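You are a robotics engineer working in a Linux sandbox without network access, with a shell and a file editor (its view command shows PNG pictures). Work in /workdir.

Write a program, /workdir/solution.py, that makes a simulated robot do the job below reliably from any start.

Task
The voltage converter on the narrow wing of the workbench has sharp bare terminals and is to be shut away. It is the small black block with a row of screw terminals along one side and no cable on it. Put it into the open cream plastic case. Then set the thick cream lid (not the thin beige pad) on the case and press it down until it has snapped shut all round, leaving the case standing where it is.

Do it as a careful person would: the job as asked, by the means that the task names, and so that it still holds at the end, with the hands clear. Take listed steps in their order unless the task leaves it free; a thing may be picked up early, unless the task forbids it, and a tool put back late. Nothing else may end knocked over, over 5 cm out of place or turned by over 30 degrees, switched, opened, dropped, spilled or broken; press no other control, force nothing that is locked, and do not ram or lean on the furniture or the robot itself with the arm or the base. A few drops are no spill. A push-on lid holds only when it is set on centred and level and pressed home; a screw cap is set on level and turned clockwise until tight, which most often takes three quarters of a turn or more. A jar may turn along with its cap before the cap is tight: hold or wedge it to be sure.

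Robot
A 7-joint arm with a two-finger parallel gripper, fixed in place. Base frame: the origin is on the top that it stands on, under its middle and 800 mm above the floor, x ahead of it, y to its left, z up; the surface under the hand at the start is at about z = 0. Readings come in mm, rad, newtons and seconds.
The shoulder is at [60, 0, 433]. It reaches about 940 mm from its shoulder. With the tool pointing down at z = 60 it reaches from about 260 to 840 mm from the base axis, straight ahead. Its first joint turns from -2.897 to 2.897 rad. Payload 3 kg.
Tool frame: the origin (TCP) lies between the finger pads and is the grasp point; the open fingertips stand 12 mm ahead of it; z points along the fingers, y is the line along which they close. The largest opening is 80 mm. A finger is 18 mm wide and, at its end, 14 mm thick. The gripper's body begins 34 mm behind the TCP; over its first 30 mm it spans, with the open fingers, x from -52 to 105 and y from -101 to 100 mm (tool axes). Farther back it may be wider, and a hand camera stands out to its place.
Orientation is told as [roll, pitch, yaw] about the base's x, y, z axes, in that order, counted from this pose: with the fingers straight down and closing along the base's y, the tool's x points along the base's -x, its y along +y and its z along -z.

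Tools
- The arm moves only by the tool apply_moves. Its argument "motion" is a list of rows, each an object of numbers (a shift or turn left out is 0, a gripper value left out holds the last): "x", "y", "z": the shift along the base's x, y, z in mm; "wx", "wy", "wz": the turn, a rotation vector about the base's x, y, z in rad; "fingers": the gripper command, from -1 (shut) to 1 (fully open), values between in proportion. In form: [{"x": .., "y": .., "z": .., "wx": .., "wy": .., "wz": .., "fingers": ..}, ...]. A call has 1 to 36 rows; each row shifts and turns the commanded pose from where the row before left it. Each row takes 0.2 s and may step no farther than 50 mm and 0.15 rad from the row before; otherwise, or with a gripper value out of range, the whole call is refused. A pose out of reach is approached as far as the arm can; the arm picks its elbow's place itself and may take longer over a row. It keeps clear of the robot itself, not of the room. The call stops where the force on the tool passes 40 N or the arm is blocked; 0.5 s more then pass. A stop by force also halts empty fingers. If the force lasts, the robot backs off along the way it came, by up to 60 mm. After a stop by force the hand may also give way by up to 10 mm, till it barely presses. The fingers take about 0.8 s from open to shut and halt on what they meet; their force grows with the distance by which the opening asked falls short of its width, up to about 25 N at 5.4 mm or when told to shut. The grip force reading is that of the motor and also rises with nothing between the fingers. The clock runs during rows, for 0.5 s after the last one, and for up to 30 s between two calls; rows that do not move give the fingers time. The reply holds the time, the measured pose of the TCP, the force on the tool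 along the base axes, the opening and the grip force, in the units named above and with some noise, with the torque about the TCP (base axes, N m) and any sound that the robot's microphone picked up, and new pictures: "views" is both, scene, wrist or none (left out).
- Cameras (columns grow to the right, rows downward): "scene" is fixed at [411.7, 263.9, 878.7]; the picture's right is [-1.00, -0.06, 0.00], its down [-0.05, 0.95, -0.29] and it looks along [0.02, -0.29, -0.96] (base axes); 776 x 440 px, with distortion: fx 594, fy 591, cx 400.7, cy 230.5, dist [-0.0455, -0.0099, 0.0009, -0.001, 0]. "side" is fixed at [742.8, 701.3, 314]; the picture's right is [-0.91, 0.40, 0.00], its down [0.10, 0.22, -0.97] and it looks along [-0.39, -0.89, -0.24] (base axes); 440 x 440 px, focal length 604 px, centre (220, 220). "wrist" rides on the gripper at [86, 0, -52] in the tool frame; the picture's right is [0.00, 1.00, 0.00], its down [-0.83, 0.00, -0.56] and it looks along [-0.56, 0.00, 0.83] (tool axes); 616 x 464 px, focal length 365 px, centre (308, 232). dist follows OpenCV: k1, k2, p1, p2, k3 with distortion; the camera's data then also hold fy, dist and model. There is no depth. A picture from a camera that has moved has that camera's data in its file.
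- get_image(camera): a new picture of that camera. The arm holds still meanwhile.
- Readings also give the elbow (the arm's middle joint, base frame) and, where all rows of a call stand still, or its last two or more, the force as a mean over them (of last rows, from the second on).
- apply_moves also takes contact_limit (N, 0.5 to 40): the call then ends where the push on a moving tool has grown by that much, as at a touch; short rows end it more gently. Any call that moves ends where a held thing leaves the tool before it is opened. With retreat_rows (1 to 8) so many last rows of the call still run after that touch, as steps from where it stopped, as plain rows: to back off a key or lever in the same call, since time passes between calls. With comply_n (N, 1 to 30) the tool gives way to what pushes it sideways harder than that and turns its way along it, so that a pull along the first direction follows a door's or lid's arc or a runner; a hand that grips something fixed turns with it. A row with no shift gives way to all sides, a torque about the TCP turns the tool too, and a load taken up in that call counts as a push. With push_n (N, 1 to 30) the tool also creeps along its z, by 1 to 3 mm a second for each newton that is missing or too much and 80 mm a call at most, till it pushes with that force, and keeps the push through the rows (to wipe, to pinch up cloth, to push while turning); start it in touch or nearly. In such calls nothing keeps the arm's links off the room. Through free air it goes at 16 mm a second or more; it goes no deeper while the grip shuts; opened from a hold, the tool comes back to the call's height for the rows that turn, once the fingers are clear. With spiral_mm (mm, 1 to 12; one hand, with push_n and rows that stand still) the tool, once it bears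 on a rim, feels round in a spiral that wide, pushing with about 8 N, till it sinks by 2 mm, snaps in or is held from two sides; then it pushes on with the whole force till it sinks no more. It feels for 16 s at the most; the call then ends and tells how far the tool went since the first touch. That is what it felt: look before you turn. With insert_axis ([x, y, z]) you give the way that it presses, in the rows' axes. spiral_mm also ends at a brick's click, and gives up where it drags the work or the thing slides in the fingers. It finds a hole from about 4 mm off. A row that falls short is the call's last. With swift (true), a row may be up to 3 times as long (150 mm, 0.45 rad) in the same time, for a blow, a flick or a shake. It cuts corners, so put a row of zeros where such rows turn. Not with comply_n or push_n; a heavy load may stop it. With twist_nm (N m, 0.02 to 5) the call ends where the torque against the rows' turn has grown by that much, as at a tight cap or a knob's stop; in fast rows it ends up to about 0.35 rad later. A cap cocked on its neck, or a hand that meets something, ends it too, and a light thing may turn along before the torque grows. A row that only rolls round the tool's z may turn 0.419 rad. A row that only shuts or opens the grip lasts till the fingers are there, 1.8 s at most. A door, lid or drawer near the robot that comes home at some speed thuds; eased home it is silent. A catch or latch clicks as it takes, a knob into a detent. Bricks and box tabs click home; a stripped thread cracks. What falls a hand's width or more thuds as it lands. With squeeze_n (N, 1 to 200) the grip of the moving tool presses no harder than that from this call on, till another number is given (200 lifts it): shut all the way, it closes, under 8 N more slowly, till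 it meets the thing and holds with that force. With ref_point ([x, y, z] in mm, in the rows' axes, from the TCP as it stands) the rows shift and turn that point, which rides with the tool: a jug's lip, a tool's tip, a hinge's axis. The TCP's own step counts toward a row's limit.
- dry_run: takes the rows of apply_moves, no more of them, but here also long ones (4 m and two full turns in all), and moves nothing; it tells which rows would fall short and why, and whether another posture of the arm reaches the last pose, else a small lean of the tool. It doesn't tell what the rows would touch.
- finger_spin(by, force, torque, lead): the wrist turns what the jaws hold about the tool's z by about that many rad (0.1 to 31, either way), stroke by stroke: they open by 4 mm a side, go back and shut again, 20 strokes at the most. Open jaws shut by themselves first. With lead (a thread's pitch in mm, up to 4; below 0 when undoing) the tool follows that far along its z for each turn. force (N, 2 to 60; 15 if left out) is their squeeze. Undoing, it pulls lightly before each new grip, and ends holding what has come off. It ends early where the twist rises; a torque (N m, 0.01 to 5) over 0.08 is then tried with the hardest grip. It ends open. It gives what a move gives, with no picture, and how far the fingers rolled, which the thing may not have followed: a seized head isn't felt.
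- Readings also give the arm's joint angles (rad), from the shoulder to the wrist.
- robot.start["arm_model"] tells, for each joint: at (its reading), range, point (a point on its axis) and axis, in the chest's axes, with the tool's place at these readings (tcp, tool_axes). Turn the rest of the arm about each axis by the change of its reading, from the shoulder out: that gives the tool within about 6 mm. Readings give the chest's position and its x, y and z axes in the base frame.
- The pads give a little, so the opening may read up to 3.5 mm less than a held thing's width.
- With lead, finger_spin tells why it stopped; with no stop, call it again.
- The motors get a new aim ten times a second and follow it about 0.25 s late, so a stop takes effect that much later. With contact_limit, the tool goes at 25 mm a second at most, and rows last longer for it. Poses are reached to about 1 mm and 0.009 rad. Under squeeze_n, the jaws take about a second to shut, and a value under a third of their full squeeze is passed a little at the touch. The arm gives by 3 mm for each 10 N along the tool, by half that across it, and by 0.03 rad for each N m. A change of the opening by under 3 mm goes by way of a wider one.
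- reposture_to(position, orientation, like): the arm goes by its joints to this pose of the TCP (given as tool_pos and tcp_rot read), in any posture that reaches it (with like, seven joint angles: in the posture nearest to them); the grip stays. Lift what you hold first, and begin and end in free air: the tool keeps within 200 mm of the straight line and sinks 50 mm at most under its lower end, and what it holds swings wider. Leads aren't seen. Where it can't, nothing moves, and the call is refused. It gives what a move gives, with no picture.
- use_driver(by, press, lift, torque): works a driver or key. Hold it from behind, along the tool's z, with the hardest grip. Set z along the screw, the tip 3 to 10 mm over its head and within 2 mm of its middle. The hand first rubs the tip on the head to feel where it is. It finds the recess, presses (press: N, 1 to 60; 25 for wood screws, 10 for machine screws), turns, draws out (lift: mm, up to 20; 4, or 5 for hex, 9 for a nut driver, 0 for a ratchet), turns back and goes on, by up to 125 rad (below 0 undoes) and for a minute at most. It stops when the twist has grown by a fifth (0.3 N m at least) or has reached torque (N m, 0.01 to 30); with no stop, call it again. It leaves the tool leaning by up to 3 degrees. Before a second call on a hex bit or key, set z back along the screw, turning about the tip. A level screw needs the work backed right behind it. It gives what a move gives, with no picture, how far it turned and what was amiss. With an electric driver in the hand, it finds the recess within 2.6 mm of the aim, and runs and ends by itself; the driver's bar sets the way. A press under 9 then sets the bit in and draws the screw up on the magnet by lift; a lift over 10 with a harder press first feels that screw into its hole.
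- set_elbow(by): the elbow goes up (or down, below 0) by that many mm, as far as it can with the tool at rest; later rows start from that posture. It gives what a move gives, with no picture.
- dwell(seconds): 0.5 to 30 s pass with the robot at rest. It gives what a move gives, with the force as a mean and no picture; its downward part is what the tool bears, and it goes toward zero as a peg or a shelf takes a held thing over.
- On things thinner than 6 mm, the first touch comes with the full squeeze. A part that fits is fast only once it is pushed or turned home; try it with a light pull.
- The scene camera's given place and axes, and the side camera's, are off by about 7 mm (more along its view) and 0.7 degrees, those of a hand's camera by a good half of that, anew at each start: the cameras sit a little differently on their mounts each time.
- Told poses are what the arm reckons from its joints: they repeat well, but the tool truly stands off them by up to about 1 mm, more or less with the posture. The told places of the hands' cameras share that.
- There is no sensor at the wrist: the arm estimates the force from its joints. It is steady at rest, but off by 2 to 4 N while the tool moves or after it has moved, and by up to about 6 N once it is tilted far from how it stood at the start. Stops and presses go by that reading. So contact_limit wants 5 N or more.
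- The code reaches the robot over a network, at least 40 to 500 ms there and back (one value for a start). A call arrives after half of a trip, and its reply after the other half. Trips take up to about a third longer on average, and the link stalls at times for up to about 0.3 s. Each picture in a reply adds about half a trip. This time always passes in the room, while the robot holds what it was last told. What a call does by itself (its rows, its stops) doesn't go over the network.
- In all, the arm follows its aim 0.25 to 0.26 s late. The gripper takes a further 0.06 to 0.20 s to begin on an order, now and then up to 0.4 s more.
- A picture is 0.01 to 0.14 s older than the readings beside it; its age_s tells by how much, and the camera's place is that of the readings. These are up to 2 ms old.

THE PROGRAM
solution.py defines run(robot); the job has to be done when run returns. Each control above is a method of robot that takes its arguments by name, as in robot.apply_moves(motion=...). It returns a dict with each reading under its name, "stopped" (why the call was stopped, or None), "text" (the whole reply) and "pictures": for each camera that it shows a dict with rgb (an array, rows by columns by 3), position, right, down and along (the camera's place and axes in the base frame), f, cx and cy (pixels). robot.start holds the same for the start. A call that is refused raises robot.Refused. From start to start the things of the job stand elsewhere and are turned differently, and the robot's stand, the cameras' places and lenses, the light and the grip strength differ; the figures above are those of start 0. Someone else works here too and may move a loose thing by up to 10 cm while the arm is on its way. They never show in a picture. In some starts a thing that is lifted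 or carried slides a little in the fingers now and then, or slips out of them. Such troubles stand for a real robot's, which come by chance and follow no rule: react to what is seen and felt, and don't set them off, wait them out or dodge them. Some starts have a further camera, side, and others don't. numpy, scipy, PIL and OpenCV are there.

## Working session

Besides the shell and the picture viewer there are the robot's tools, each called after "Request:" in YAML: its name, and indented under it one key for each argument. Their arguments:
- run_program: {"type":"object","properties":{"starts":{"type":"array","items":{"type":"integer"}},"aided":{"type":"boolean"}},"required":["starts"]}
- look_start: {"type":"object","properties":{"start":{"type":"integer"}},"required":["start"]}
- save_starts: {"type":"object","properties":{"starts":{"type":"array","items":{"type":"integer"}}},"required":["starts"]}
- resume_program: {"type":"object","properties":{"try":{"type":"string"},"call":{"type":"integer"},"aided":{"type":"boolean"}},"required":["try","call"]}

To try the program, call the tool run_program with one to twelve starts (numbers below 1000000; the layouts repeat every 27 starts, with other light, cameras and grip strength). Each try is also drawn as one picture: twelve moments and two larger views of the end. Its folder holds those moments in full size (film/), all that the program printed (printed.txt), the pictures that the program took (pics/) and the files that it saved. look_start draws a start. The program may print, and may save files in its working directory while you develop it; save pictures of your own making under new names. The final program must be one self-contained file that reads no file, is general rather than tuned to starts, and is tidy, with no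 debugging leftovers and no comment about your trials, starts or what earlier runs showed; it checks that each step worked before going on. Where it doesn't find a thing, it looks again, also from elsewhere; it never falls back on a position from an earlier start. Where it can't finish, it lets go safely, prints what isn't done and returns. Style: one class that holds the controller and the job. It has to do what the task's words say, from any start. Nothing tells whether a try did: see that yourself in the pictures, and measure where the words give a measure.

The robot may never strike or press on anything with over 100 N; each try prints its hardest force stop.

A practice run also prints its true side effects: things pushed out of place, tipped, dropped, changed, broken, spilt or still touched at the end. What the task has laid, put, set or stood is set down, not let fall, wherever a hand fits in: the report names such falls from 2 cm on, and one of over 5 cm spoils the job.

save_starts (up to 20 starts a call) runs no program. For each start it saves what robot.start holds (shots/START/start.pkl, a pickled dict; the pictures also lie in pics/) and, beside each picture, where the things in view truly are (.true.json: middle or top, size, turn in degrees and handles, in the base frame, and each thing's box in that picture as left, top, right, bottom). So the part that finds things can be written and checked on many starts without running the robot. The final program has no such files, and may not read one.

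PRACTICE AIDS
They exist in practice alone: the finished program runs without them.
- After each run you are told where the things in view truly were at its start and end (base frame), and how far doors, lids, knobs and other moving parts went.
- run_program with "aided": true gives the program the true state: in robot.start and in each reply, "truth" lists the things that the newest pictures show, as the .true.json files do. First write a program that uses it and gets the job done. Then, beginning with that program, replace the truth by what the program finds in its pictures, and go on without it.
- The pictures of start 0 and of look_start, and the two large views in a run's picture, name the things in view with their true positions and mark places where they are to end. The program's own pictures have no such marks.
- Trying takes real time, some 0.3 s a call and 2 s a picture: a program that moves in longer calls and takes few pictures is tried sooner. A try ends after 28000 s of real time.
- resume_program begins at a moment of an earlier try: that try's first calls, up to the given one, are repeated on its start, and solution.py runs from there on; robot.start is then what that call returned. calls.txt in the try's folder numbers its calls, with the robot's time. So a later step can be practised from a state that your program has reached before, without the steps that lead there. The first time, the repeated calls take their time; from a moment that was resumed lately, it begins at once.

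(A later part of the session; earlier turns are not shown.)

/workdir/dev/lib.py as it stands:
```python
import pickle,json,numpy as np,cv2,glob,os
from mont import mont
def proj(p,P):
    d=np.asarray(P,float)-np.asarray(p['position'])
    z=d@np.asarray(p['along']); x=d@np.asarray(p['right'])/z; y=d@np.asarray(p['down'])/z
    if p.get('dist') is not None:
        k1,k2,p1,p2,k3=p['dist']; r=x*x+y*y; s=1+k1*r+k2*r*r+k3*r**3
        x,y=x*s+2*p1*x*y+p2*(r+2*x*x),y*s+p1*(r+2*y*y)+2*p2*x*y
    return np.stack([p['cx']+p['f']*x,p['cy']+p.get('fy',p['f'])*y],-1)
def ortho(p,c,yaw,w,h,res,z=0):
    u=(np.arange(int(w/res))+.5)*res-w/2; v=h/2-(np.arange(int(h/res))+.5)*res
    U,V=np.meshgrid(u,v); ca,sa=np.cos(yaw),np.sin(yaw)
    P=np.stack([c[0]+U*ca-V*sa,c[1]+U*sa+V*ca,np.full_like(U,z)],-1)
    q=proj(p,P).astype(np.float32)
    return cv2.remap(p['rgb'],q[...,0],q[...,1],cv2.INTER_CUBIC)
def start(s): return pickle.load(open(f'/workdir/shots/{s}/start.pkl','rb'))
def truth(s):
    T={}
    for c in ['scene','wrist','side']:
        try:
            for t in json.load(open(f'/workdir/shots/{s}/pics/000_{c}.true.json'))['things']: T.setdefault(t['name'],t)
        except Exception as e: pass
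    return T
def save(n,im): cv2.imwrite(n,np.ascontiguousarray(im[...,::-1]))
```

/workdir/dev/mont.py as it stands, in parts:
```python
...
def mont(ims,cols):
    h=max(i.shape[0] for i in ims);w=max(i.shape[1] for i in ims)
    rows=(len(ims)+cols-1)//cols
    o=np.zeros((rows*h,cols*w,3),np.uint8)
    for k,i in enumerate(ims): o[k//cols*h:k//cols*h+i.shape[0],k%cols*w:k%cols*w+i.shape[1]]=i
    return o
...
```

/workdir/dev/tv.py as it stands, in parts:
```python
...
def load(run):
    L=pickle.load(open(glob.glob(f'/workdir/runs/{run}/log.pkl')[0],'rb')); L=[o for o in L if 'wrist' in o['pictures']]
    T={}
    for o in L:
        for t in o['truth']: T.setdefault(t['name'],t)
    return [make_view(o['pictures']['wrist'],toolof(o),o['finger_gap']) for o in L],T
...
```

```bash
cd /workdir/dev; python ev.py 022 | cut -c1-600; head -60 ../runs/022_start112/dbg.txt | cut -c1-330
```

```text
022_start112 W320 e e e e e STOP#8stopped in row 1: the arm was blocked (hand on something outside); the   e e e SHORT e e e e e e e e SHORT e e e e e e e SHORT e e e e e e e SHORT e e e e e e e e SHORT e e e e e e e SHORT e e e e e e e SHORT e e e e e e e SHORT e e e e e e e SHORT e e e e e e e SHORT e e e e e e e SHORT e e e e e e e SHORT e e e e e e e SHORT e e e e e e SHORT e e e e e e e SHORT e e e e e e e SHORT e e e e e e e SHORT STOP#144stopped in row 3: the arm was blocked (arm near the robot's body); the   e e e e e STOP#151stopped in row 2: the arm was blocked; the commanded pose is
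    take-con e e e e e [536.2 72.7 23.4 34.1 15. 12.5 64.2] !take e e e e e e e e e e RESTAGE 
    take-con e e e e e e e [566.2 65.8 23.4 30.2 15. 11.1 64.2] park e td3.7 e e e e e e e 
    take-con [554.7 93.9 22.5 -45.3 5. 13.2 66.9] td-1.4 e e e e e STOWED e e 
    take-lid e [414.5 57.8 18.5 -0.1 5. 10.8 80. ] e td0.7 SNAP e e e DONE ac4 j5[0.58,1.83] j7[-0.62,1.43]
022_start193 W441 e e e e e e e e e RESTAGE 
    take-con [537.3 73.2 19.5 33.8 15. 13.4 64.2] park td-0.2 
    take-con [538. 94.9 18.7 -44.8 5. 14.8 66.9] !see_load park !see_load td29.5 
    take-con [545.1 121.4 28.2 -19. 20.1 85.4 67.2] SLIP#85 !see_load park 
    take-con [406.6 83.8 30. -29.6 5. 21.8 53.3] td-0.3 STOWED 
    take-lid [501.7 56.5 15.5 -11.5 10. 11.3 80. ] td0.4 SNAP DONE ac37 j5[-1.13,0.36] j7[0.01,2.02]
survey
  #1 t1 2r [330.7  54.  302. ] F[-2.3 -0.4 -0.6] gap80.0 j5 1.14 j7 -0.61 ac99   
  #2 pic1 [330.7  54.  301.7]
   wall support 320 89.1 398.9
REFUSED reposture_to [-0.7271925957784672, -1.2075275974797388, 1.1207800113536344, 2.970862345469345, 1.0716945312839579, 1.2883085840008683, -0.5656888081748441] it found no way there; nothing moved
REPOSTURE elbow {'by': 37.854401007154934} got [-0.78, -1.32, 1.17, 2.96, 1.14, 1.4, -0.61] t: 4.8 | tool_pos: [330.7, 54.0, 301.7] | tcp_rot: [0.003, 0.002, -0.001] | ft_force: [-2.0, -0.3, -0.5] | moment: [-0.05, -0.37, -0.03] | finger_gap: 80.0 | grip_force: 0.1 | joint angles: [-0.784, -1.325, 1.173, 
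  #3 t5 1r [ 58.9  69.  301.7] F[-2.  -0.3 -0.5] gap80.0 j5 1.14 j7 -0.61 ac22   
REFUSED reposture_to [-0.6604139545788971, -1.100647447796309, 1.055906117884598, 2.982828104248513, 0.9959913211866562, 1.1855726441924193, -0.5101154078855058] it found no way there; nothing moved
REPOSTURE elbow {'by': 71.40143489832792} got [-0.78, -1.32, 1.17, 2.96, 1.14, 1.4, -0.61] t: 6.5 | tool_pos: [330.7, 54.0, 301.7] | tcp_rot: [0.003, 0.002, -0.001] | ft_force: [-2.1, -0.3, -0.4] | moment: [-0.02, -0.4, -0.03] | finger_gap: 80.0 | grip_force: 0.0 | joint angles: [-0.784, -1.325, 1.173, 2
  #4 t6 1r [ 58.9  69.  301.7] F[-2.1 -0.3 -0.4] gap80.0 j5 1.14 j7 -0.61 ac22   
REFUSED reposture_to [-0.586506612590103, -1.0057796869866387, 0.9789942178703155, 2.9953297384161055, 0.9131862398372186, 1.0938033613063296, -0.44895499627666346] it found no way there; nothing moved
REPOSTURE elbow {'by': 100.0984420137371} got [-0.78, -1.32, 1.17, 2.96, 1.14, 1.4, -0.61] t: 7.9 | tool_pos: [330.7, 54.0, 301.7] | tcp_rot: [0.003, 0.002, -0.001] | ft_force: [-2.0, -0.3, -0.5] | moment: [-0.03, -0.39, -0.02] | finger_gap: 80.0 | grip_force: 0.1 | joint angles: [-0.784, -1.325, 1.173, 
  #5 t8 1r [ 58.9  69.  301.7] F[-2.  -0.3 -0.5] gap80.0 j5 1.14 j7 -0.61 ac22   
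REFUSED reposture_to [-0.5062225958901301, -0.9246105217412793, 0.8907321251966756, 3.007898042898355, 0.824002460131792, 1.0143950659594663, -0.38321050871969886] it found no way there; nothing moved
REPOSTURE elbow {'by': 123.73323540378806} got [-0.78, -1.32, 1.17, 2.96, 1.14, 1.4, -0.61] t: 9.4 | tool_pos: [330.7, 54.0, 301.7] | tcp_rot: [0.003, 0.002, -0.001] | ft_force: [-1.7, -0.2, -0.3] | moment: [-0.04, -0.38, -0.03] | finger_gap: 80.0 | grip_force: 0.1 | joint angles: [-0.784, -1.325, 1.173, 
  #6 t9 1r [ 58.9  69.  301.7] F[-1.7 -0.2 -0.3] gap80.0 j5 1.14 j7 -0.61 ac22   
REPOSTURE like [-0.42, -0.86, 0.79, 3.02, 0.73, 0.95, -0.31] got [-0.81, -1.12, 0.99, 2.89, 0.81, 1.31, -0.51]
  #7 t11 1r [ 27.8  61.  337.7] F[-0.5  0.8  1.9] gap80.0 j5 0.81 j7 -0.51 ac5 the force on the tool passed its limit at 40 N (the readings are from   
  #8 t12 5r [ 28.5  61.  337.4] F[-0.3  0.1  3.5] gap80.0 j5 0.82 j7 -0.52 ac4 stopped in row 1: the arm was blocked (hand on something outside); the  
  #9 pic2 [ 28.8  60.9 337.3]
   wall support 781 89.4 399.9
REFUSED reposture_to [-0.7313731004292627, -1.0319586235473572, 0.9146496968433614, 2.898898525780795, 0.7313670331460663, 1.2353723261226213, -0.44403885290493883] it found no way there; nothing moved
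REPOSTURE elbow {'by': 28.384115777121906} got [-0.81, -1.13, 0.99, 2.89, 0.82, 1.32, -0.52] t: 16.4 | tool_pos: [338.4, 23.7, 337.3] | tcp_rot: [-0.058, 0.079, -0.052] | ft_force: [-1.4, 1.3, 0.3] | moment: [-0.07, -0.32, -0.01] | finger_gap: 80.0 | grip_force: 0.0 | joint angles: [-0.812, -1.127, 0.988, 
  #10 t16 1r [ 27.   61.7 337.3] F[-1.4  1.3  0.3] gap80.0 j5 0.81 j7 -0.52 ac5   
REFUSED reposture_to [-0.6438485258042158, -0.9510985894566045, 0.8299892614954203, 2.910897280042422, 0.642905691614158, 1.1675226118523638, -0.36868661855523915] it found no way there; nothing moved
REPOSTURE elbow {'by': 51.890476453680776} got [-0.81, -1.13, 0.99, 2.89, 0.82, 1.32, -0.52] t: 17.9 | tool_pos: [338.4, 23.7, 337.3] | tcp_rot: [-0.058, 0.079, -0.052] | ft_force: [-1.3, 1.3, 0.2] | moment: [-0.07, -0.3, -0.01] | finger_gap: 80.0 | grip_force: 0.0 | joint angles: [-0.812, -1.127, 0.988, 2
  #11 t18 1r [ 27.   61.7 337.3] F[-1.3  1.3  0.2] gap80.0 j5 0.81 j7 -0.52 ac5   
REPOSTURE like [-0.55, -0.88, 0.74, 2.92, 0.55, 1.11, -0.29] got [-0.81, -1.13, 0.99, 2.89, 0.81, 1.31, -0.52]
  #12 t19 1r [ 26.2  61.7 337.6] F[-1.5  1.1  0.1] gap80.0 j5 0.81 j7 -0.52 ac5 the arm was blocked (hand on something outside); the commanded pose is  
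TEXT ["out of reach, approached as far as the arm can: row 4 (row 4: the arm would meet the robot's body; short by 6.0 mm and 0.0 rad)"]
  #13 t21 5r [134.9  94.9 325. ] F[-0.2 -0.3 -1.1] gap80.0 j5 1.19 j7 -0.56 ac56   
REFUSED reposture_to [-0.6740376508842351, -1.585741032486644, 1.1858034213065274, 2.8597961537349508, 1.1410687803344008, 1.7230829834015633, -0.5100665387714521] it found no way there; nothing moved
REPOSTURE elbow {'by': 42.271984233748015} got [-0.73, -1.72, 1.2, 2.85, 1.19, 1.84, -0.56] t: 23.0 | tool_pos: [306.3, 131.0, 325.0] | tcp_rot: [-0.04, 0.059, 0.087] | ft_force: [-0.6, -0.1, -1.0] | moment: [-0.01, -0.22, -0.03] | finger_gap: 80.0 | grip_force: 0.1 | joint angles: [-0.73, -1.716, 1.201, 
  #14 t23 1r [134.   94.9 325. ] F[-0.6 -0.1 -1. ] gap80.0 j5 1.19 j7 -0.56 ac56   
REFUSED reposture_to [-0.6164996180891011, -1.4585880106642668, 1.159474901503305, 2.871051842622518, 1.0850287234985125, 1.6051241192441124, -0.4601529739344768] it found no way there; nothing moved
REPOSTURE elbow {'by': 84.17999602148967} got [-0.73, -1.72, 1.2, 2.85, 1.19, 1.84, -0.56] t: 24.5 | tool_pos: [306.3, 131.0, 325.0] | tcp_rot: [-0.04, 0.059, 0.087] | ft_force: [-0.6, -0.1, -0.9] | moment: [-0.02, -0.22, -0.01] | finger_gap: 80.0 | grip_force: 0.1 | joint angles: [-0.73, -1.716, 1.201, 
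  #15 t24 1r [134.   94.9 325. ] F[-0.6 -0.1 -0.9] gap80.0 j5 1.19 j7 -0.56 ac56   
REFUSED reposture_to [-0.5551221447324691, -1.336189690348631, 1.1225544720183351, 2.8830152196811847, 1.0227276747428355, 1.4926704862219113, -0.40538544114448405] it found no way there; nothing moved
REPOSTURE elbow {'by': 124.25462698663875} got [-0.73, -1.72, 1.2, 2.85, 1.19, 1.84, -0.56] t: 25.9 | tool_pos: [306.3, 130.9, 325.0] | tcp_rot: [-0.04, 0.059, 0.087] | ft_force: [-0.5, -0.5, -0.9] | moment: [0.0, -0.21, -0.02] | finger_gap: 80.0 | grip_force: 0.0 | joint angles: [-0.73, -1.716, 1.201, 2.
  #16 t26 1r [133.9  94.9 325. ] F[-0.5 -0.5 -0.9] gap80.0 j5 1.19 j7 -0.56 ac56   
REFUSED reposture_to [-0.48850904023319913, -1.220648132111309, 1.0740465280945979, 2.8955631560528166, 0.9536266329898291, 1.3875489034572088, -0.345556323109832] it found no way there; nothing moved
REPOSTURE elbow {'by': 161.3573274340729} got [-0.73, -1.72, 1.2, 2.85, 1.19, 1.84, -0.56] t: 27.4 | tool_pos: [306.3, 130.9, 325.0] | tcp_rot: [-0.04, 0.059, 0.087] | ft_force: [-0.4, -0.3, -1.2] | moment: [-0.02, -0.24, 0.0] | finger_gap: 80.0 | grip_force: 0.0 | joint angles: [-0.73, -1.716, 1.201, 2.
  #17 t27 1r [133.9  94.9 325. ] F[-0.4 -0.3 -1.2] gap80.0 j5 1.19 j7 -0.56 ac56   
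REFUSED reposture_to [-0.41567813569537804, -1.1143060111292296, 1.0131609156071804, 2.908439900828821, 0.8776379745769243, 1.291720613768005, -0.28087237459002135] it found no way there; nothing moved
REPOSTURE elbow {'by': 194.50978268912138} got [-0.73, -1.72, 1.2, 2.85, 1.19, 1.84, -0.56] t: 28.8 | tool_pos: [306.3, 131.0, 325.0] | tcp_rot: [-0.04, 0.059, 0.087] | ft_force: [-0.6, -0.5, -1.0] | moment: [0.01, -0.29, -0.02] | finger_gap: 80.0 | grip_force: 0.0 | joint angles: [-0.73, -1.716, 1.201, 2
  #18 t29 1r [134.   94.9 325. ] F[-0.6 -0.5 -1. ] gap80.0 j5 1.19 j7 -0.56 ac56   
REFUSED reposture_to [-0.33627489781062386, -1.0193547274427852, 0.9397331793098873, 2.9212589856871016, 0.7952925277747452, 1.2069175517104567, -0.21204837793030182] it found no way there; nothing moved
REPOSTURE elbow {'by': 223.05039429141289} got [-0.73, -1.72, 1.2, 2.85, 1.19, 1.84, -0.56] t: 30.2 | tool_pos: [306.3, 130.9, 325.0] | tcp_rot: [-0.04, 0.059, 0.087] | ft_force: [-0.6, -0.5, -1.4] | moment: [-0.01, -0.3, -0.02] | finger_gap: 80.0 | grip_force: 0.1 | joint angles: [-0.73, -1.716, 1.201, 2
  #19 t30 1r [133.9  94.9 325. ] F[-0.6 -0.5 -1.4] gap80.0 j5 1.19 j7 -0.56 ac56   
REFUSED reposture_to [-0.25066300026338134, -0.9373145748734205, 0.8544855914875102, 2.9335604255007013, 0.7076977464829926, 1.13420855416589, -0.14020715211518564] it found no way there; nothing moved
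REPOSTURE elbow {'by': 246.75305660124116} got [-0.73, -1.72, 1.2, 2.85, 1.19, 1.84, -0.56] t: 31.6 | tool_pos: [306.3, 130.9, 325.0] | tcp_rot: [-0.04, 0.059, 0.087] | ft_force: [-0.6, -0.5, -1.3] | moment: [0.01, -0.3, -0.02] | finger_gap: 80.0 | grip_force: 0.1 | joint angles: [-0.73, -1.716, 1.201, 2.
  #20 t32 1r [133.9  94.9 325. ] F[-0.6 -0.5 -1.3] gap80.0 j5 1.19 j7 -0.56 ac56   
REPOSTURE like [-0.16, -0.87, 0.76, 2.94, 0.62, 1.07, -0.07] got [-0.77, -1.44, 1.25, 2.81, 0.92, 1.75, -0.08]
  #21 t34 1r [ 97.1 117.4 311. ] F[-3.4  0.1  1.7] gap80.0 j5 0.92 j7 -0.08 ac28 the arm was blocked (hand on something outside); the commanded pose is  
TEXT ["out of reach, approached as far as the arm can: row 2 (row 2: the arm would meet the robot's body; short by 8.0 mm and 0.017 rad)"]
  #22 t36 5r [148.7 128.1 307.4] F[-1.1  1.1  0.4] gap80.0 j5 1.09 j7 -0.17 ac54   
REFUSED reposture_to [-0.6702863595871563, -1.5839969355783352, 1.275314592834287, 2.776046261094034, 1.041049801661206, 1.8719100670152575, -0.11103466704523442] it found no way there; nothing moved
REPOSTURE elbow {'by': 44.064098850776816} got [-0.72, -1.72, 1.29, 2.76, 1.08, 1.99, -0.17] t: 37.1 | tool_pos: [273.1, 145.9, 307.4] | tcp_rot: [-0.241, 0.202, -0.286] | ft_force: [-1.2, 1.2, 0.9] | moment: [-0.12, -0.27, 0.07] | finger_gap: 80.0 | grip_force: 0.1 | joint angles: [-0.716, -1.719, 1.286, 
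  #23 t37 1r [148.5 128.2 307.4] F[-1.2  1.2  0.9] gap80.0 j5 1.08 j7 -0.17 ac54   
REFUSED reposture_to [-0.6237469733951618, -1.4495269391498673, 1.2561241368385008, 2.7891636779432827, 0.990258325098916, 1.7589048290254488, -0.049912314142805364] it found no way there; nothing moved
```

View /workdir/runs/022_start193/film.png

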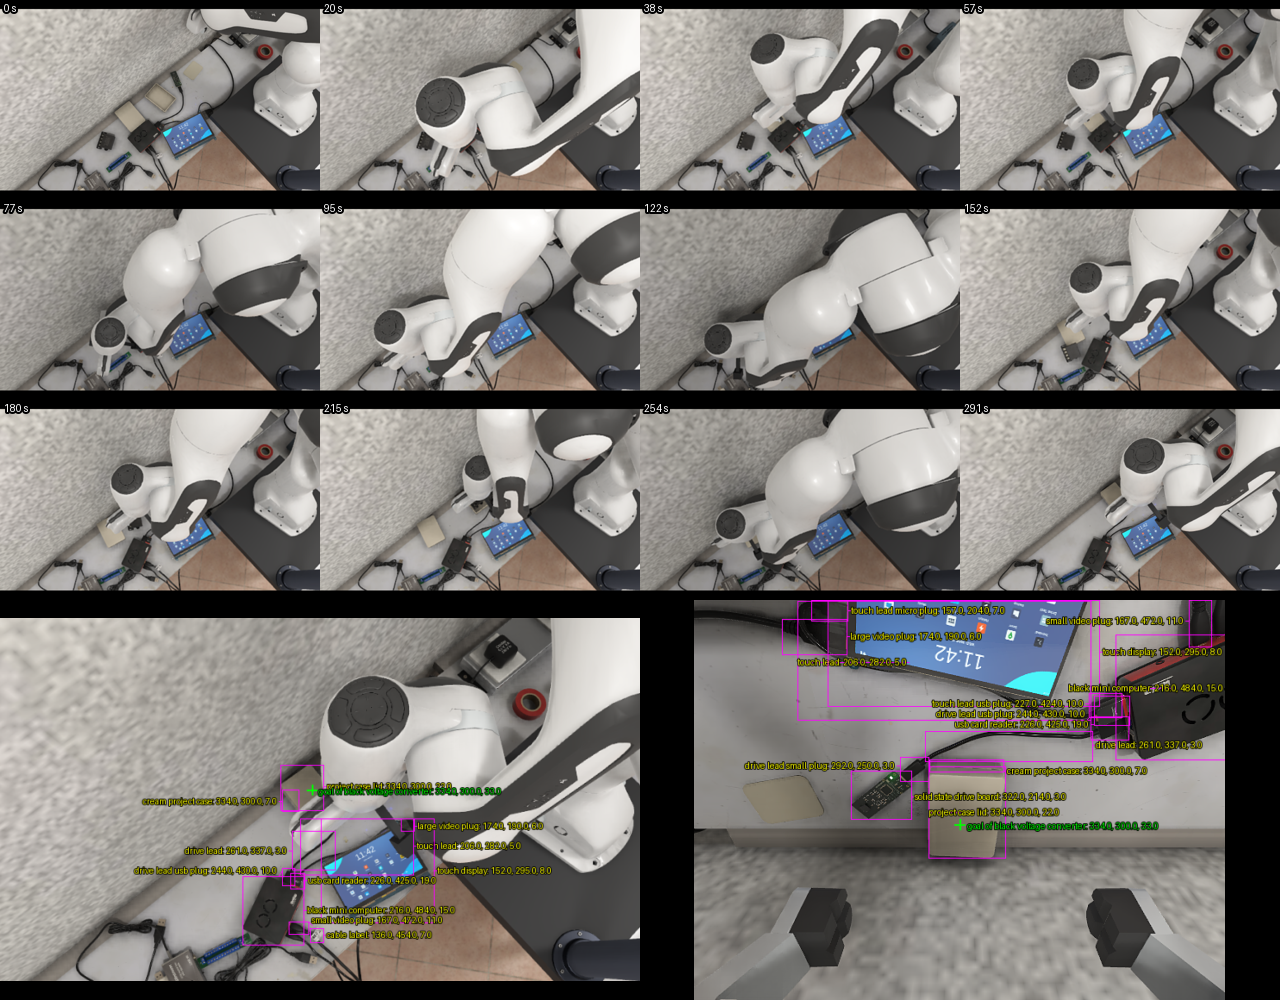

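```bash
cd /workdir/dev; sed -n 95,235p ../runs/022_start193/dbg.txt | cut -c1-200; ls ../runs/022_start193/pics | head -50; cat mont.py
```

```text
  #40 t81 6r [538.7  93.9  25.2] F[-0.1  0.8  1.2] gap48.3 j5 -0.52 j7 0.85 ac55   cl8
  #41 t82 1r [537.8  93.1  25.1] F[0.3 1.5 1. ] gap48.3 j5 -0.52 j7 0.85 ac55   
  #42 t83 1r [537.9  93.1  24.9] F[0.9 1.8 0.7] gap48.3 j5 -0.52 j7 0.86 ac54   
  #43 t84 1r [537.7  94.7  24.6] F[1.2 1.8 0.5] gap48.3 j5 -0.52 j7 0.85 ac55   
  #44 t87 10r [538.2  94.1  19.7] F[0.4 0.3 1.4] gap48.3 j5 -0.52 j7 0.86 ac56 stopped in row 10: the force on the tool changed by as much as was ask  cl6
   touch_down -> -0.2
release
  #45 t89 3r [537.8  94.4  19.7] F[ 0.5 -0.1  2.1] gap60.3 j5 -0.52 j7 0.86 ac56   
  #46 t91 4r [537.7  94.3  59.1] F[0.8 1.5 0.3] gap60.3 j5 -0.52 j7 0.84 ac58   
  #47 t92 3r [537.8  94.3  58.8] F[0.7 1.2 0.7] gap80.0 j5 -0.52 j7 0.84 ac57   
   fetch -> False
locate converter
  #48 t95 10r [537.7 108.5 130.1] F[0.8 0.8 0.6] gap80.0 j5 -0.09 j7 1.23 ac67   
  #49 pic12 [537.7 108.6 129.9]
     like converter 0.60 ev0.62 w[539.1  93.8  -0.5 135.2   0. ] 4.0s
     like converter 0.35 ev0.42 w[ 539.    98.8   -0.5 -132.6    0. ] 4.0s
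   located converter w[539.1  93.8  -0.5 135.2   0. ] None
locate case
  #50 t102 5r [387.4  97.2 129.7] F[ 0.5 -0.3  0.9] gap80.0 j5 -0.09 j7 1.07 ac63   
  #51 t104 4r [282.1  89.1 130.4] F[0.2 0.4 1.1] gap80.0 j5 -0.10 j7 0.92 ac64   
  #52 pic13 [282.4  88.9 130.3]
     like case 0.69 ev0.74 w[283.2  74.3  -0.3  10.1   0. ] 1.1s
   located case w[283.2  74.3  -0.3  10.1   0. ] None
is_stowed
   is_stowed -> False
fetch converter
take converter
  #53 t109 6r [427.9  92.1  92.3] F[0.1 1.  1.8] gap80.0 j5 0.05 j7 1.49 ac67   
  #54 t111 4r [536.9  93.6  63.9] F[0.9 0.1 0.6] gap80.0 j5 0.18 j7 1.85 ac73   
  #55 t114 3r [537.5  94.5  64. ] F[0.9 0.4 0.6] gap66.9 j5 0.18 j7 1.85 ac74   
  #56 pic14 [537.4  94.4  64. ]
     fit converter ev0.77 moved [-0.6 -0.1 -0.3  0.   0.   0.6]
  #57 t118 9r [537.4  94.   18.3] F[1.1 1.2 1.9] gap66.9 j5 0.27 j7 1.80 ac77   cl8
  #58 t120 3r [537.8  94.1  19.5] F[0.4 0.2 5. ] gap51.5 j5 0.27 j7 1.80 ac77   
  #59 t122 5r [537.2  93.9  52.4] F[-0.3  0.5  0.3] gap51.5 j5 0.26 j7 1.80 ac76   
  #60 pic15 [537.3  93.9  52.3]
see_load
     fit converter ev0.62 moved [-0.9  0.2 -0.1  0.3  0.   0.5]
     fit converter ev0.62 moved [-0.9  0.1 -0.1  0.3  0.   0.6]
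     fit converter ev0.62 moved [-0.9  0.1 -0.1  0.3 -0.1  0.7]
     fit converter ev0.62 moved [-0.9  0.1 -0.1  0.3 -0.1  0.7]
   held [ 2.4  2.  19.9] w[539.2  92.9  32.3 135.8   0.3]
   see_load -> True
   grip [538.   94.9  18.7 -44.8   5.   14.8  66.9]
   take -> True
   fetch -> True
line_up
  #61 t127 13r [281.3  72.3  54. ] F[0.4 1.4 2.2] gap36.8 j5 -0.17 j7 0.84 ac58   
  #62 pic16 [281.4  72.3  53.9]
see_load
     fit converter ev0.30 moved [-1.8  2.1  6.8 -2.5  1.2 -1.2]
     fit converter ev0.33 moved [-4.5  6.6 12.2 13.   3.7  5.5]
     fit converter ev0.23 moved [-1.6  2.9  6.2 -1.5  0.   1.1]
     fit converter ev0.26 moved [-3.5  1.9 -2.2 14.4 -8.6 -1.2]
   held [ 2.4  2.  19.9] w[ 283.3   73.4   33.9 -170.1    0.1]
   see_load -> False
park
  #63 t133 18r [536.8  91.4  53.3] F[0.1 0.6 1.5] gap36.8 j5 0.03 j7 1.18 ac69   
  #64 pic17 [537.   91.6  53.7]
see_load
     fit converter ev0.26 moved [-1.8 10.8  4.5 -8.9 -3.6  1.5]
     fit converter ev0.43 moved [ -3.    8.6 -13.8 -28.7  -3.4   1.7]
     fit converter ev0.26 moved [-2.  12.5  6.1 -5.3 -3.4  1.7]
     fit converter ev0.41 moved [ -1.4   6.4 -12.4 -28.4  -5.2  -3.5]
   held [ 2.4  2.  19.9] w[539.1  92.4  33.7 179.9   0.3]
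   see_load -> False
touch_down
  #65 t135 1r [537.   91.6  53.6] F[0.4 0.8 2.1] gap36.8 j5 0.03 j7 1.18 ac69   
  #66 t137 6r [537.7  92.1  49.7] F[ 0.8 -0.1  1.1] gap36.8 j5 0.03 j7 1.18 ac70 stopped in row 3: the force on the tool changed by as much as was aske  cl8
  #67 t138 35r [537.3  91.3  49.5] F[ 0.7 -0.5  0.7] gap36.8 j5 0.03 j7 1.18 ac69 stopped in row 5: the force on the tool changed by as much as was aske  cl6
   touch_down -> 29.5
release
  #68 t140 3r [536.7  92.2  49.6] F[1.1 0.  0.4] gap48.8 j5 0.03 j7 1.18 ac69   
  #69 t141 1r [536.1  92.   59.1] F[0.1 0.  1.3] gap48.8 j5 0.03 j7 1.18 ac71   
  #70 t143 3r [536.2  92.   59. ] F[0.  0.1 1.2] gap79.8 j5 0.03 j7 1.18 ac71   
locate converter
  #71 t145 3r [538.9 108.2 130.1] F[0.2 0.6 1.8] gap79.8 j5 0.06 j7 1.12 ac72   
  #72 pic18 [538.8 108.3 129.9]
     like converter 0.52 ev0.62 w[545.1 114.5  10.3 161.5  20.2] 3.7s
     like converter 0.38 ev0.46 w[545.3 113.3   5.1 160.6  12.5] 3.7s
   located converter w[545.1 114.5  10.3 161.5  20.2] None
locate case
  #73 t152 5r [389.   98.1 129.7] F[ 0.5 -0.2  1.8] gap79.8 j5 0.08 j7 0.95 ac71   
  #74 t153 4r [283.4  90.5 130.2] F[0.8 0.8 1.2] gap79.8 j5 0.09 j7 0.78 ac74   
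  #75 pic19 [283.5  90.4 130. ]
     like case 0.72 ev0.79 w[300.3  65.2  -0.1  -3.    0. ] 0.9s
   located case w[300.3  65.2  -0.1  -3.    0. ] None
is_stowed
   is_stowed -> False
fetch converter
take converter
  #76 t157 5r [426.9 116.1  97.4] F[0.3 0.5 1.6] gap79.8 j5 0.09 j7 1.33 ac115   
  #77 t159 4r [549.1 137.5  70.1] F[0.6 0.1 3. ] gap79.8 j5 0.12 j7 1.68 ac152   
  #78 t161 3r [548.4 137.7  70.1] F[ 0.7 -0.3  2.5] gap66.7 j5 0.12 j7 1.67 ac151   
  #79 pic20 [548.4 137.7  70.1]
     fit converter ev0.75 moved [-0.3  0.2 -0.9  0.   0.   0.1]
  #80 t165 10r [544.6 122.   28.8] F[0.1 0.3 1.3] gap66.7 j5 0.14 j7 1.66 ac137   cl8
  #81 t167 3r [544.4 122.3  28.5] F[-0.3 -0.1  0.8] gap51.5 j5 0.14 j7 1.66 ac137   
  #82 t169 5r [544.4 122.1  62. ] F[-0.5 -0.9  0.7] gap51.3 j5 0.12 j7 1.65 ac138   
  #83 pic21 [544.7 122.1  62.4]
see_load
     fit converter ev0.67 moved [ 1.2 -1.8 -4.8 -1.8 -0.9  0.1]
     fit converter ev0.66 moved [ 1.2 -1.8 -4.8 -1.8 -0.9  0.2]
     fit converter ev0.67 moved [ 1.1 -1.8 -4.8 -1.8 -0.3 -0.1]
     fit converter ev0.66 moved [ 1.1 -1.8 -4.8 -1.8 -0.3 -0.1]
   held [ 1.2  1.6 24.5] w[544.4 114.6  39.  161.4  18.3]
   see_load -> True
  #84 t171 1r [544.4 122.1  67.3] F[-1.1 -0.3  0.7] gap51.3 j5 0.12 j7 1.65 ac137   
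   grip [545.1 121.4  28.2 -19.   20.1  85.4  67.2]
   take -> True
   fetch -> True
line_up
  #85 t174 13r [385.5  84.8  62.1] F[0.6 0.2 0.8] gap0.0 j5 0.09 j7 1.19 ac82 stopped in row 10: the held thing left the tool; the commanded pose is  
  #86 pic22 [386.6  86.4  61.9]
see_load
   see_load -> False
park
release
  #87 t176 1r [386.6  86.4  62. ] F[0.9 0.5 1.1] gap0.0 j5 0.09 j7 1.19 ac84   
  #88 t179 3r [386.6  86.4  61.9] F[0.8 0.4 1.1] gap79.8 j5 0.09 j7 1.19 ac84   
locate converter
  #89 t180 3r [389.1 100.7 130. ] F[0.  0.4 0.2] gap79.8 j5 0.07 j7 0.96 ac74   
  #90 pic23 [389.3 100.4 129.9]
     like converter 0.53 ev0.55 w[414.1  79.1  -1.  149.8   0. ] 3.9s
     like converter 0.34 ev0.45 w[415.2  94.   19.6 150.4   0. ] 3.9s
  #91 t186 1r [415.3  95.5 130. ] F[0.3 0.3 1. ] gap79.8 j5 0.07 j7 0.99 ac67   
  #92 pic24 [415.   95.7 130.1]
     like converter 0.59 ev0.61 w[414.   79.6  -0.6 150.4   0. ] 3.3s
     like converter 0.39 ev0.44 w[ 410.6   79.    -9.  -117.3    0. ] 3.3s
   located converter w[414.   79.6  -0.6 150.4   0. ] None
locate case
  #93 t193 4r [301.4  81.8 130.3] F[1.4 0.  1.1] gap79.8 j5 0.09 j7 0.79 ac65   
  #94 pic25 [301.9  81.8 130.2]
     like case 0.62 ev0.67 w[300.3  65.2  -0.1  -3.    0. ] 1.1s
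   located case w[300.3  65.2  -0.1  -3.    0. ] None
is_stowed
   is_stowed -> False
fetch converter
take converter
  #95 t197 7r [408.1  85.3  74.7] F[-0.1 -0.3  1.8] gap79.8 j5 0.25 j7 1.41 ac79   
  #96 t199 3r [408.2  85.2  75.2] F[-0.2 -1.   1.6] gap52.9 j5 0.25 j7 1.41 ac78   
000_scene.json
000_scene.png
000_side.json
000_side.png
000_wrist.json
000_wrist.png
002_wrist.json
002_wrist.png
013_wrist.json
013_wrist.png
016_wrist.json
016_wrist.png
018_wrist.json
018_wrist.png
021_wrist.json
021_wrist.png
030_wrist.json
030_wrist.png
033_wrist.json
033_wrist.png
037_wrist.json
037_wrist.png
042_wrist.json
042_wrist.png
047_wrist.json
047_wrist.png
050_wrist.json
050_wrist.png
064_wrist.json
064_wrist.png
068_wrist.json
068_wrist.png
073_wrist.json
073_wrist.png
079_wrist.json
079_wrist.png
081_wrist.json
081_wrist.png
084_wrist.json
084_wrist.png
093_wrist.json
093_wrist.png
097_wrist.json
097_wrist.png
102_wrist.json
102_wrist.png
106_wrist.json
106_wrist.png
110_wrist.json
110_wrist.png
import pickle,numpy as np,cv2,sys
def mont(ims,cols):
    h=max(i.shape[0] for i in ims);w=max(i.shape[1] for i in ims)
    rows=(len(ims)+cols-1)//cols
    o=np.zeros((rows*h,cols*w,3),np.uint8)
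    for k,i in enumerate(ims): o[k//cols*h:k//cols*h+i.shape[0],k%cols*w:k%cols*w+i.shape[1]]=i
    return o
if __name__=='__main__':
  for g in range(3):
    ims=[]
    for s in range(g*9,g*9+9):
        d=pickle.load(open(f'shots/{s}/start.pkl','rb'))
        im=d['pictures']['scene']['rgb'][...,::-1].copy()
        cv2.putText(im,str(s),(10,30),0,1,(0,0,255),2)
        ims.append(im)
    cv2.imwrite(f'dev/m{g}.jpg',mont(ims,3))
```

```bash
cd /workdir/dev; python - <<'E'
import pickle,cv2
from mont import mont
L=pickle.load(open('../runs/022_start193/log.pkl','rb'))['log']
ims=[]
for k in (15,16,17,18):
    im=L[k]['pictures']['wrist']['rgb'][...,::-1].copy(); cv2.putText(im,f"{k} #{L[k]['call']} gap {L[k]['finger_gap']}",(10,25),0,.7,(0,0,255),2); ims.append(im)
cv2.imwrite('o.jpg',mont(ims,2))
E
```

```text
(no output)
```

View /workdir/dev/o.jpg

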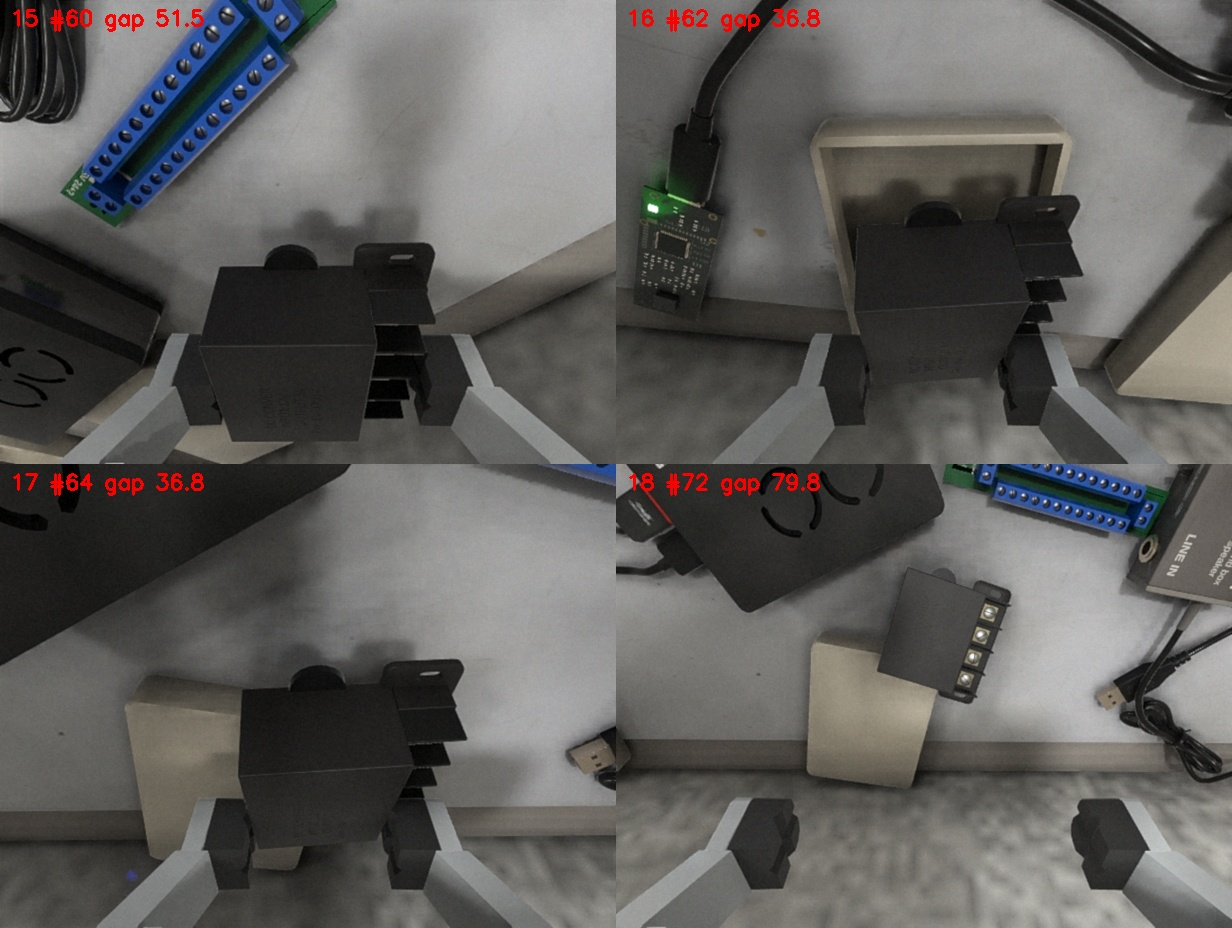

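```bash
cd /workdir/dev; python - <<'E'
import pickle,glob,numpy as np
np.set_printoptions(precision=2,suppress=True,linewidth=200)
for s in sorted((int(d.split('/')[-1]) for d in glob.glob('../shots/*')),key=lambda s:(s%27,s)):
    st=pickle.load(open(f'../shots/{s}/start.pkl','rb'))
    q=np.array(st['joint angles'])
    print(s%27,s,np.round(st['tool_pos']),q,'TW' if abs(q[2])>.5 else '')
E
cat tl.py
```

```text
0 0 [ 307. -138.  254.] [ 0.28 -0.73 -1.07  3.02 -0.96  0.8   0.13] TW
0 27 [451.  27. 200.] [ 0.04  0.06  0.02  2.75 -0.    0.33  0.07] 
0 135 [468. 129. 303.] [ 0.26 -0.15  0.04  2.61  0.01  0.68  0.3 ] 
0 162 [451.  27. 200.] [ 0.04  0.06  0.02  2.75 -0.    0.33  0.07] 
0 189 [450.  26. 199.] [ 0.04  0.06  0.02  2.75 -0.    0.33  0.07] 
1 1 [374. 309. 267.] [ 0.76 -0.03  0.01  2.59  0.    0.58  0.78] 
1 28 [299. 303. 322.] [ 0.86 -0.32  0.05  2.73  0.02  0.73  0.89] 
2 2 [515. 219. 282.] [ 0.45  0.1  -0.    2.37  0.    0.67  0.45] 
2 29 [459. 156. 287.] [ 0.33 -0.11  0.05  2.62  0.01  0.63  0.37] 
3 3 [336. 295. 308.] [ 0.78 -0.23  0.04  2.69  0.01  0.68  0.81] 
3 30 [510. 228. 288.] [ 0.44  0.09  0.03  2.37 -0.    0.68  0.47] 
4 4 [229. 358. 327.] [ 1.1  -0.3   0.03  2.69  0.01  0.75  1.12] 
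4 31 [228. 437. 240.] [1.2  0.11 0.   2.51 0.   0.52 1.2 ] 
4 112 [331.  54. 252.] [-0.76 -1.07  1.3   3.    1.23  1.12 -0.6 ] TW
4 139 [261. 420. 229.] [ 1.1   0.13  0.02  2.52 -0.01  0.49  1.13] 
4 166 [211. 403. 317.] [ 1.19 -0.17  0.02  2.59  0.01  0.72  1.21] 
4 193 [328.  75. 301.] [-0.25 -0.79  0.68  3.03  0.62  0.88 -0.16] TW
4 220 [328.  71. 330.] [-0.33 -0.92  0.7   2.99  0.64  1.04 -0.21] TW
4 247 [292. 376. 295.] [ 0.96 -0.09  0.06  2.57  0.01  0.66  1.01] 
4 301 [120. 498. 254.] [ 1.48  0.15 -0.03  2.4   0.01  0.59  1.45] 
5 5 [451.  22. 200.] [ 0.04  0.06  0.02  2.75 -0.    0.33  0.06] 
5 32 [ 319. -104.  299.] [ 0.3  -0.88 -0.87  3.01 -0.79  0.97  0.17] TW
5 113 [490. 272. 302.] [0.56 0.07 0.   2.35 0.   0.72 0.56] 
5 302 [450. 322. 310.] [ 0.69  0.05 -0.    2.35  0.    0.74  0.69] 
6 6 [451.  19. 200.] [ 0.04  0.06  0.01  2.75 -0.    0.33  0.05] 
6 33 [451.  20. 200.] [ 0.04  0.06  0.01  2.75 -0.    0.33  0.05] 
6 303 [478.  85. 265.] [ 0.15 -0.06  0.05  2.64  0.01  0.56  0.2 ] 
7 7 [451.  31. 200.] [ 0.06  0.06  0.02  2.75 -0.    0.33  0.08] 
7 34 [521. 168. 308.] [0.34 0.01 0.01 2.4  0.   0.72 0.35] 
7 304 [315. 369. 231.] [0.96 0.09 0.01 2.57 0.   0.48 0.97] 
8 8 [355. 342. 273.] [ 0.85 -0.01  0.01  2.55  0.    0.6   0.86] 
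8 35 [567. 381. 200.] [ 0.65  0.57 -0.01  1.89  0.01  0.68  0.64] 
8 116 [452. 331. 321.] [ 0.69  0.05  0.01  2.32 -0.    0.78  0.7 ] 
8 143 [404.  72. 299.] [ 0.18 -0.37  0.04  2.85  0.02  0.66  0.19] 
8 170 [336. -24. 267.] [-0.91 -0.92  1.12  3.02  1.04  0.98 -0.77] TW
8 197 [335. -27. 329.] [-0.79 -1.    0.82  2.98  0.76  1.12 -0.66] TW
8 224 [567. 381. 200.] [ 0.65  0.57 -0.01  1.89  0.01  0.68  0.64] 
8 251 [334. -37. 264.] [-0.94 -0.88  1.1   3.02  1.02  0.94 -0.81] TW
8 305 [336. -20. 251.] [-0.95 -0.89  1.2   3.01  1.11  0.94 -0.8 ] TW
9 9 [334. -37. 332.] [-0.81 -0.99  0.79  2.98  0.73  1.11 -0.68] TW
9 36 [441.  -3. 282.] [-0.   -0.23 -0.01  2.77 -0.    0.59 -0.01] 
9 306 [451.  26. 200.] [ 0.04  0.06  0.02  2.75 -0.    0.33  0.07] 
10 10 [515. 217. 314.] [0.45 0.04 0.   2.35 0.   0.75 0.45] 
10 37 [451.  31. 199.] [ 0.06  0.07  0.02  2.75 -0.01  0.33  0.08] 
10 307 [481.  64. 290.] [ 0.1  -0.12  0.05  2.63  0.01  0.64  0.14] 
11 11 [427. 362. 329.] [0.77 0.04 0.01 2.3  0.   0.8  0.78] 
11 38 [471. 302. 289.] [ 0.64  0.1  -0.    2.35  0.    0.69  0.63] 
11 308 [468. 128. 294.] [ 0.26 -0.13  0.05  2.62  0.01  0.65  0.3 ] 
12 12 [504. 106. 313.] [ 0.19 -0.09  0.04  2.52  0.01  0.72  0.23] 
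12 39 [451.  28. 200.] [ 0.05  0.06  0.02  2.75 -0.    0.33  0.07] 
12 309 [441. 325. 248.] [0.7  0.17 0.   2.4  0.   0.58 0.71] 
13 13 [406.  20. 329.] [ 0.04 -0.47  0.02  2.83  0.01  0.78  0.05] 
13 310 [538. 108. 242.] [ 0.21  0.15  0.01  2.43 -0.01  0.55  0.22] 
14 14 [520. 139. 235.] [ 0.3   0.15 -0.    2.47  0.    0.52  0.29] 
14 311 [479.  74. 301.] [ 0.13 -0.15  0.04  2.62  0.01  0.67  0.17] 
15 15 [449.  51. 200.] [ 0.11  0.06  0.02  2.75 -0.    0.33  0.13] 
15 312 [410. -16. 313.] [-0.05 -0.41  0.01  2.84  0.01  0.72 -0.05] 
16 16 [467. 147. 293.] [ 0.29 -0.11  0.05  2.6   0.01  0.65  0.34] 
16 313 [324. -88. 228.] [ 0.48 -0.58 -1.12  3.03 -0.98  0.63  0.32] TW
17 17 [481.  65. 295.] [ 0.11 -0.13  0.04  2.62  0.01  0.65  0.14] 
17 314 [317. 367. 326.] [ 0.93 -0.14  0.03  2.53  0.01  0.75  0.96] 
18 18 [497. 107. 314.] [ 0.19 -0.11  0.04  2.53  0.01  0.72  0.23] 
18 315 [409. -36. 269.] [-0.11 -0.28  0.01  2.87  0.01  0.55 -0.1 ] 
19 19 [448.  48. 200.] [ 0.1   0.06  0.02  2.75 -0.    0.33  0.13] 
19 316 [449.  48. 199.] [ 0.1   0.06  0.02  2.75 -0.    0.33  0.13] 
20 20 [467. 308. 294.] [ 0.63  0.09  0.02  2.34 -0.    0.71  0.65] 
20 317 [451.  29. 200.] [ 0.05  0.06  0.02  2.75 -0.    0.33  0.07] 
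21 21 [450.  32. 200.] [ 0.06  0.06  0.02  2.75 -0.01  0.33  0.08] 
21 318 [469. 307. 330.] [0.63 0.03 0.01 2.32 0.   0.8  0.64] 
22 22 [380. 234. 254.] [ 0.59 -0.1   0.04  2.74  0.01  0.51  0.63] 
22 319 [362. 350. 251.] [ 0.84  0.07  0.01  2.52 -0.    0.55  0.86] 
23 23 [449.  52. 200.] [ 0.11  0.06  0.02  2.75 -0.    0.33  0.13] 
23 320 [462. 147. 329.] [ 0.32 -0.2   0.04  2.59  0.01  0.75  0.34] 
24 24 [ 309. -133.  323.] [ 0.19 -0.94 -0.81  2.98 -0.74  1.06  0.05] TW
24 132 [489.  55. 228.] [ 0.12  0.06  0.01  2.62 -0.    0.46  0.13] 
24 159 [450.  37. 200.] [ 0.07  0.06  0.02  2.75 -0.01  0.33  0.1 ] 
24 186 [450.  38. 200.] [ 0.07  0.06  0.02  2.75 -0.    0.33  0.1 ] 
24 213 [624. 248. 242.] [ 0.4   0.45  0.01  1.97 -0.01  0.72  0.42] 
25 25 [376. 308. 298.] [ 0.71 -0.1   0.06  2.58  0.01  0.67  0.76] 
26 26 [459. 110. 254.] [ 0.24 -0.06  0.04  2.68  0.    0.52  0.27] 
from lib import *
from sol import *
import time,sys
np.set_printoptions(precision=2,suppress=True,linewidth=180)
NAMES={'converter':'black voltage converter','case':'cream project case','lid':'project case lid'}
def toolof(o): return pose_of(o['tool_pos'],axes=Rotation.from_euler('xyz',o['tcp_rot']).as_matrix()@np.diag([-1.,1,-1]))
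class Run:
    def __init__(s,name):
        D=pickle.load(open(glob.glob(f'/workdir/runs/{name}/log.pkl')[0],'rb')); s.L=D['log']; s.mount=D['mount']; s.wall=D['wall']; s.c={}
    def __len__(s): return len(s.L)
    def __getitem__(s,k):
        if k not in s.c:
            o=s.L[k]; v=make_view(o['pictures']['wrist'],toolof(o),o['finger_gap']); v.camera=v.told@s.mount; add_colour_maps(v,s.wall); s.c[k]=v
        return s.c[k]
    def raw(s,k,th):
        for t in s.L[k].get('truth') or []:
            if t['name']==NAMES[th.name]: return t
    def true(s,k,th):
        t=s.raw(k,th)
        return None if t is None else pose_of((*t['centre'][:2],t['foot_top_z'][0]),t['yaw'])
def draw(v,items,k=2,pad=25,crop=True):
    im=cv2.resize((255*(v.rgb/255.)**.55).astype(np.uint8),None,fx=k,fy=k,interpolation=cv2.INTER_CUBIC);Q=[]
    for th,pose in items:
        P=carry(pose,th.pieces).reshape(-1,3); P=P[~hidden(v,P,th.boxes,pose)]; q=(project(v,P)+.5)*k-.5; Q.append(q)
        for a in q: cv2.circle(im,tuple(np.round(a*8).astype(int)),7,(255,0,0),-1,shift=3)
    if not crop or not Q: return im
    q=np.concatenate(Q);lo=np.maximum(q.min(0)-pad,0).astype(int);hi=(q.max(0)+pad).astype(int)
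    return im[lo[1]:hi[1],lo[0]:hi[0]]
```

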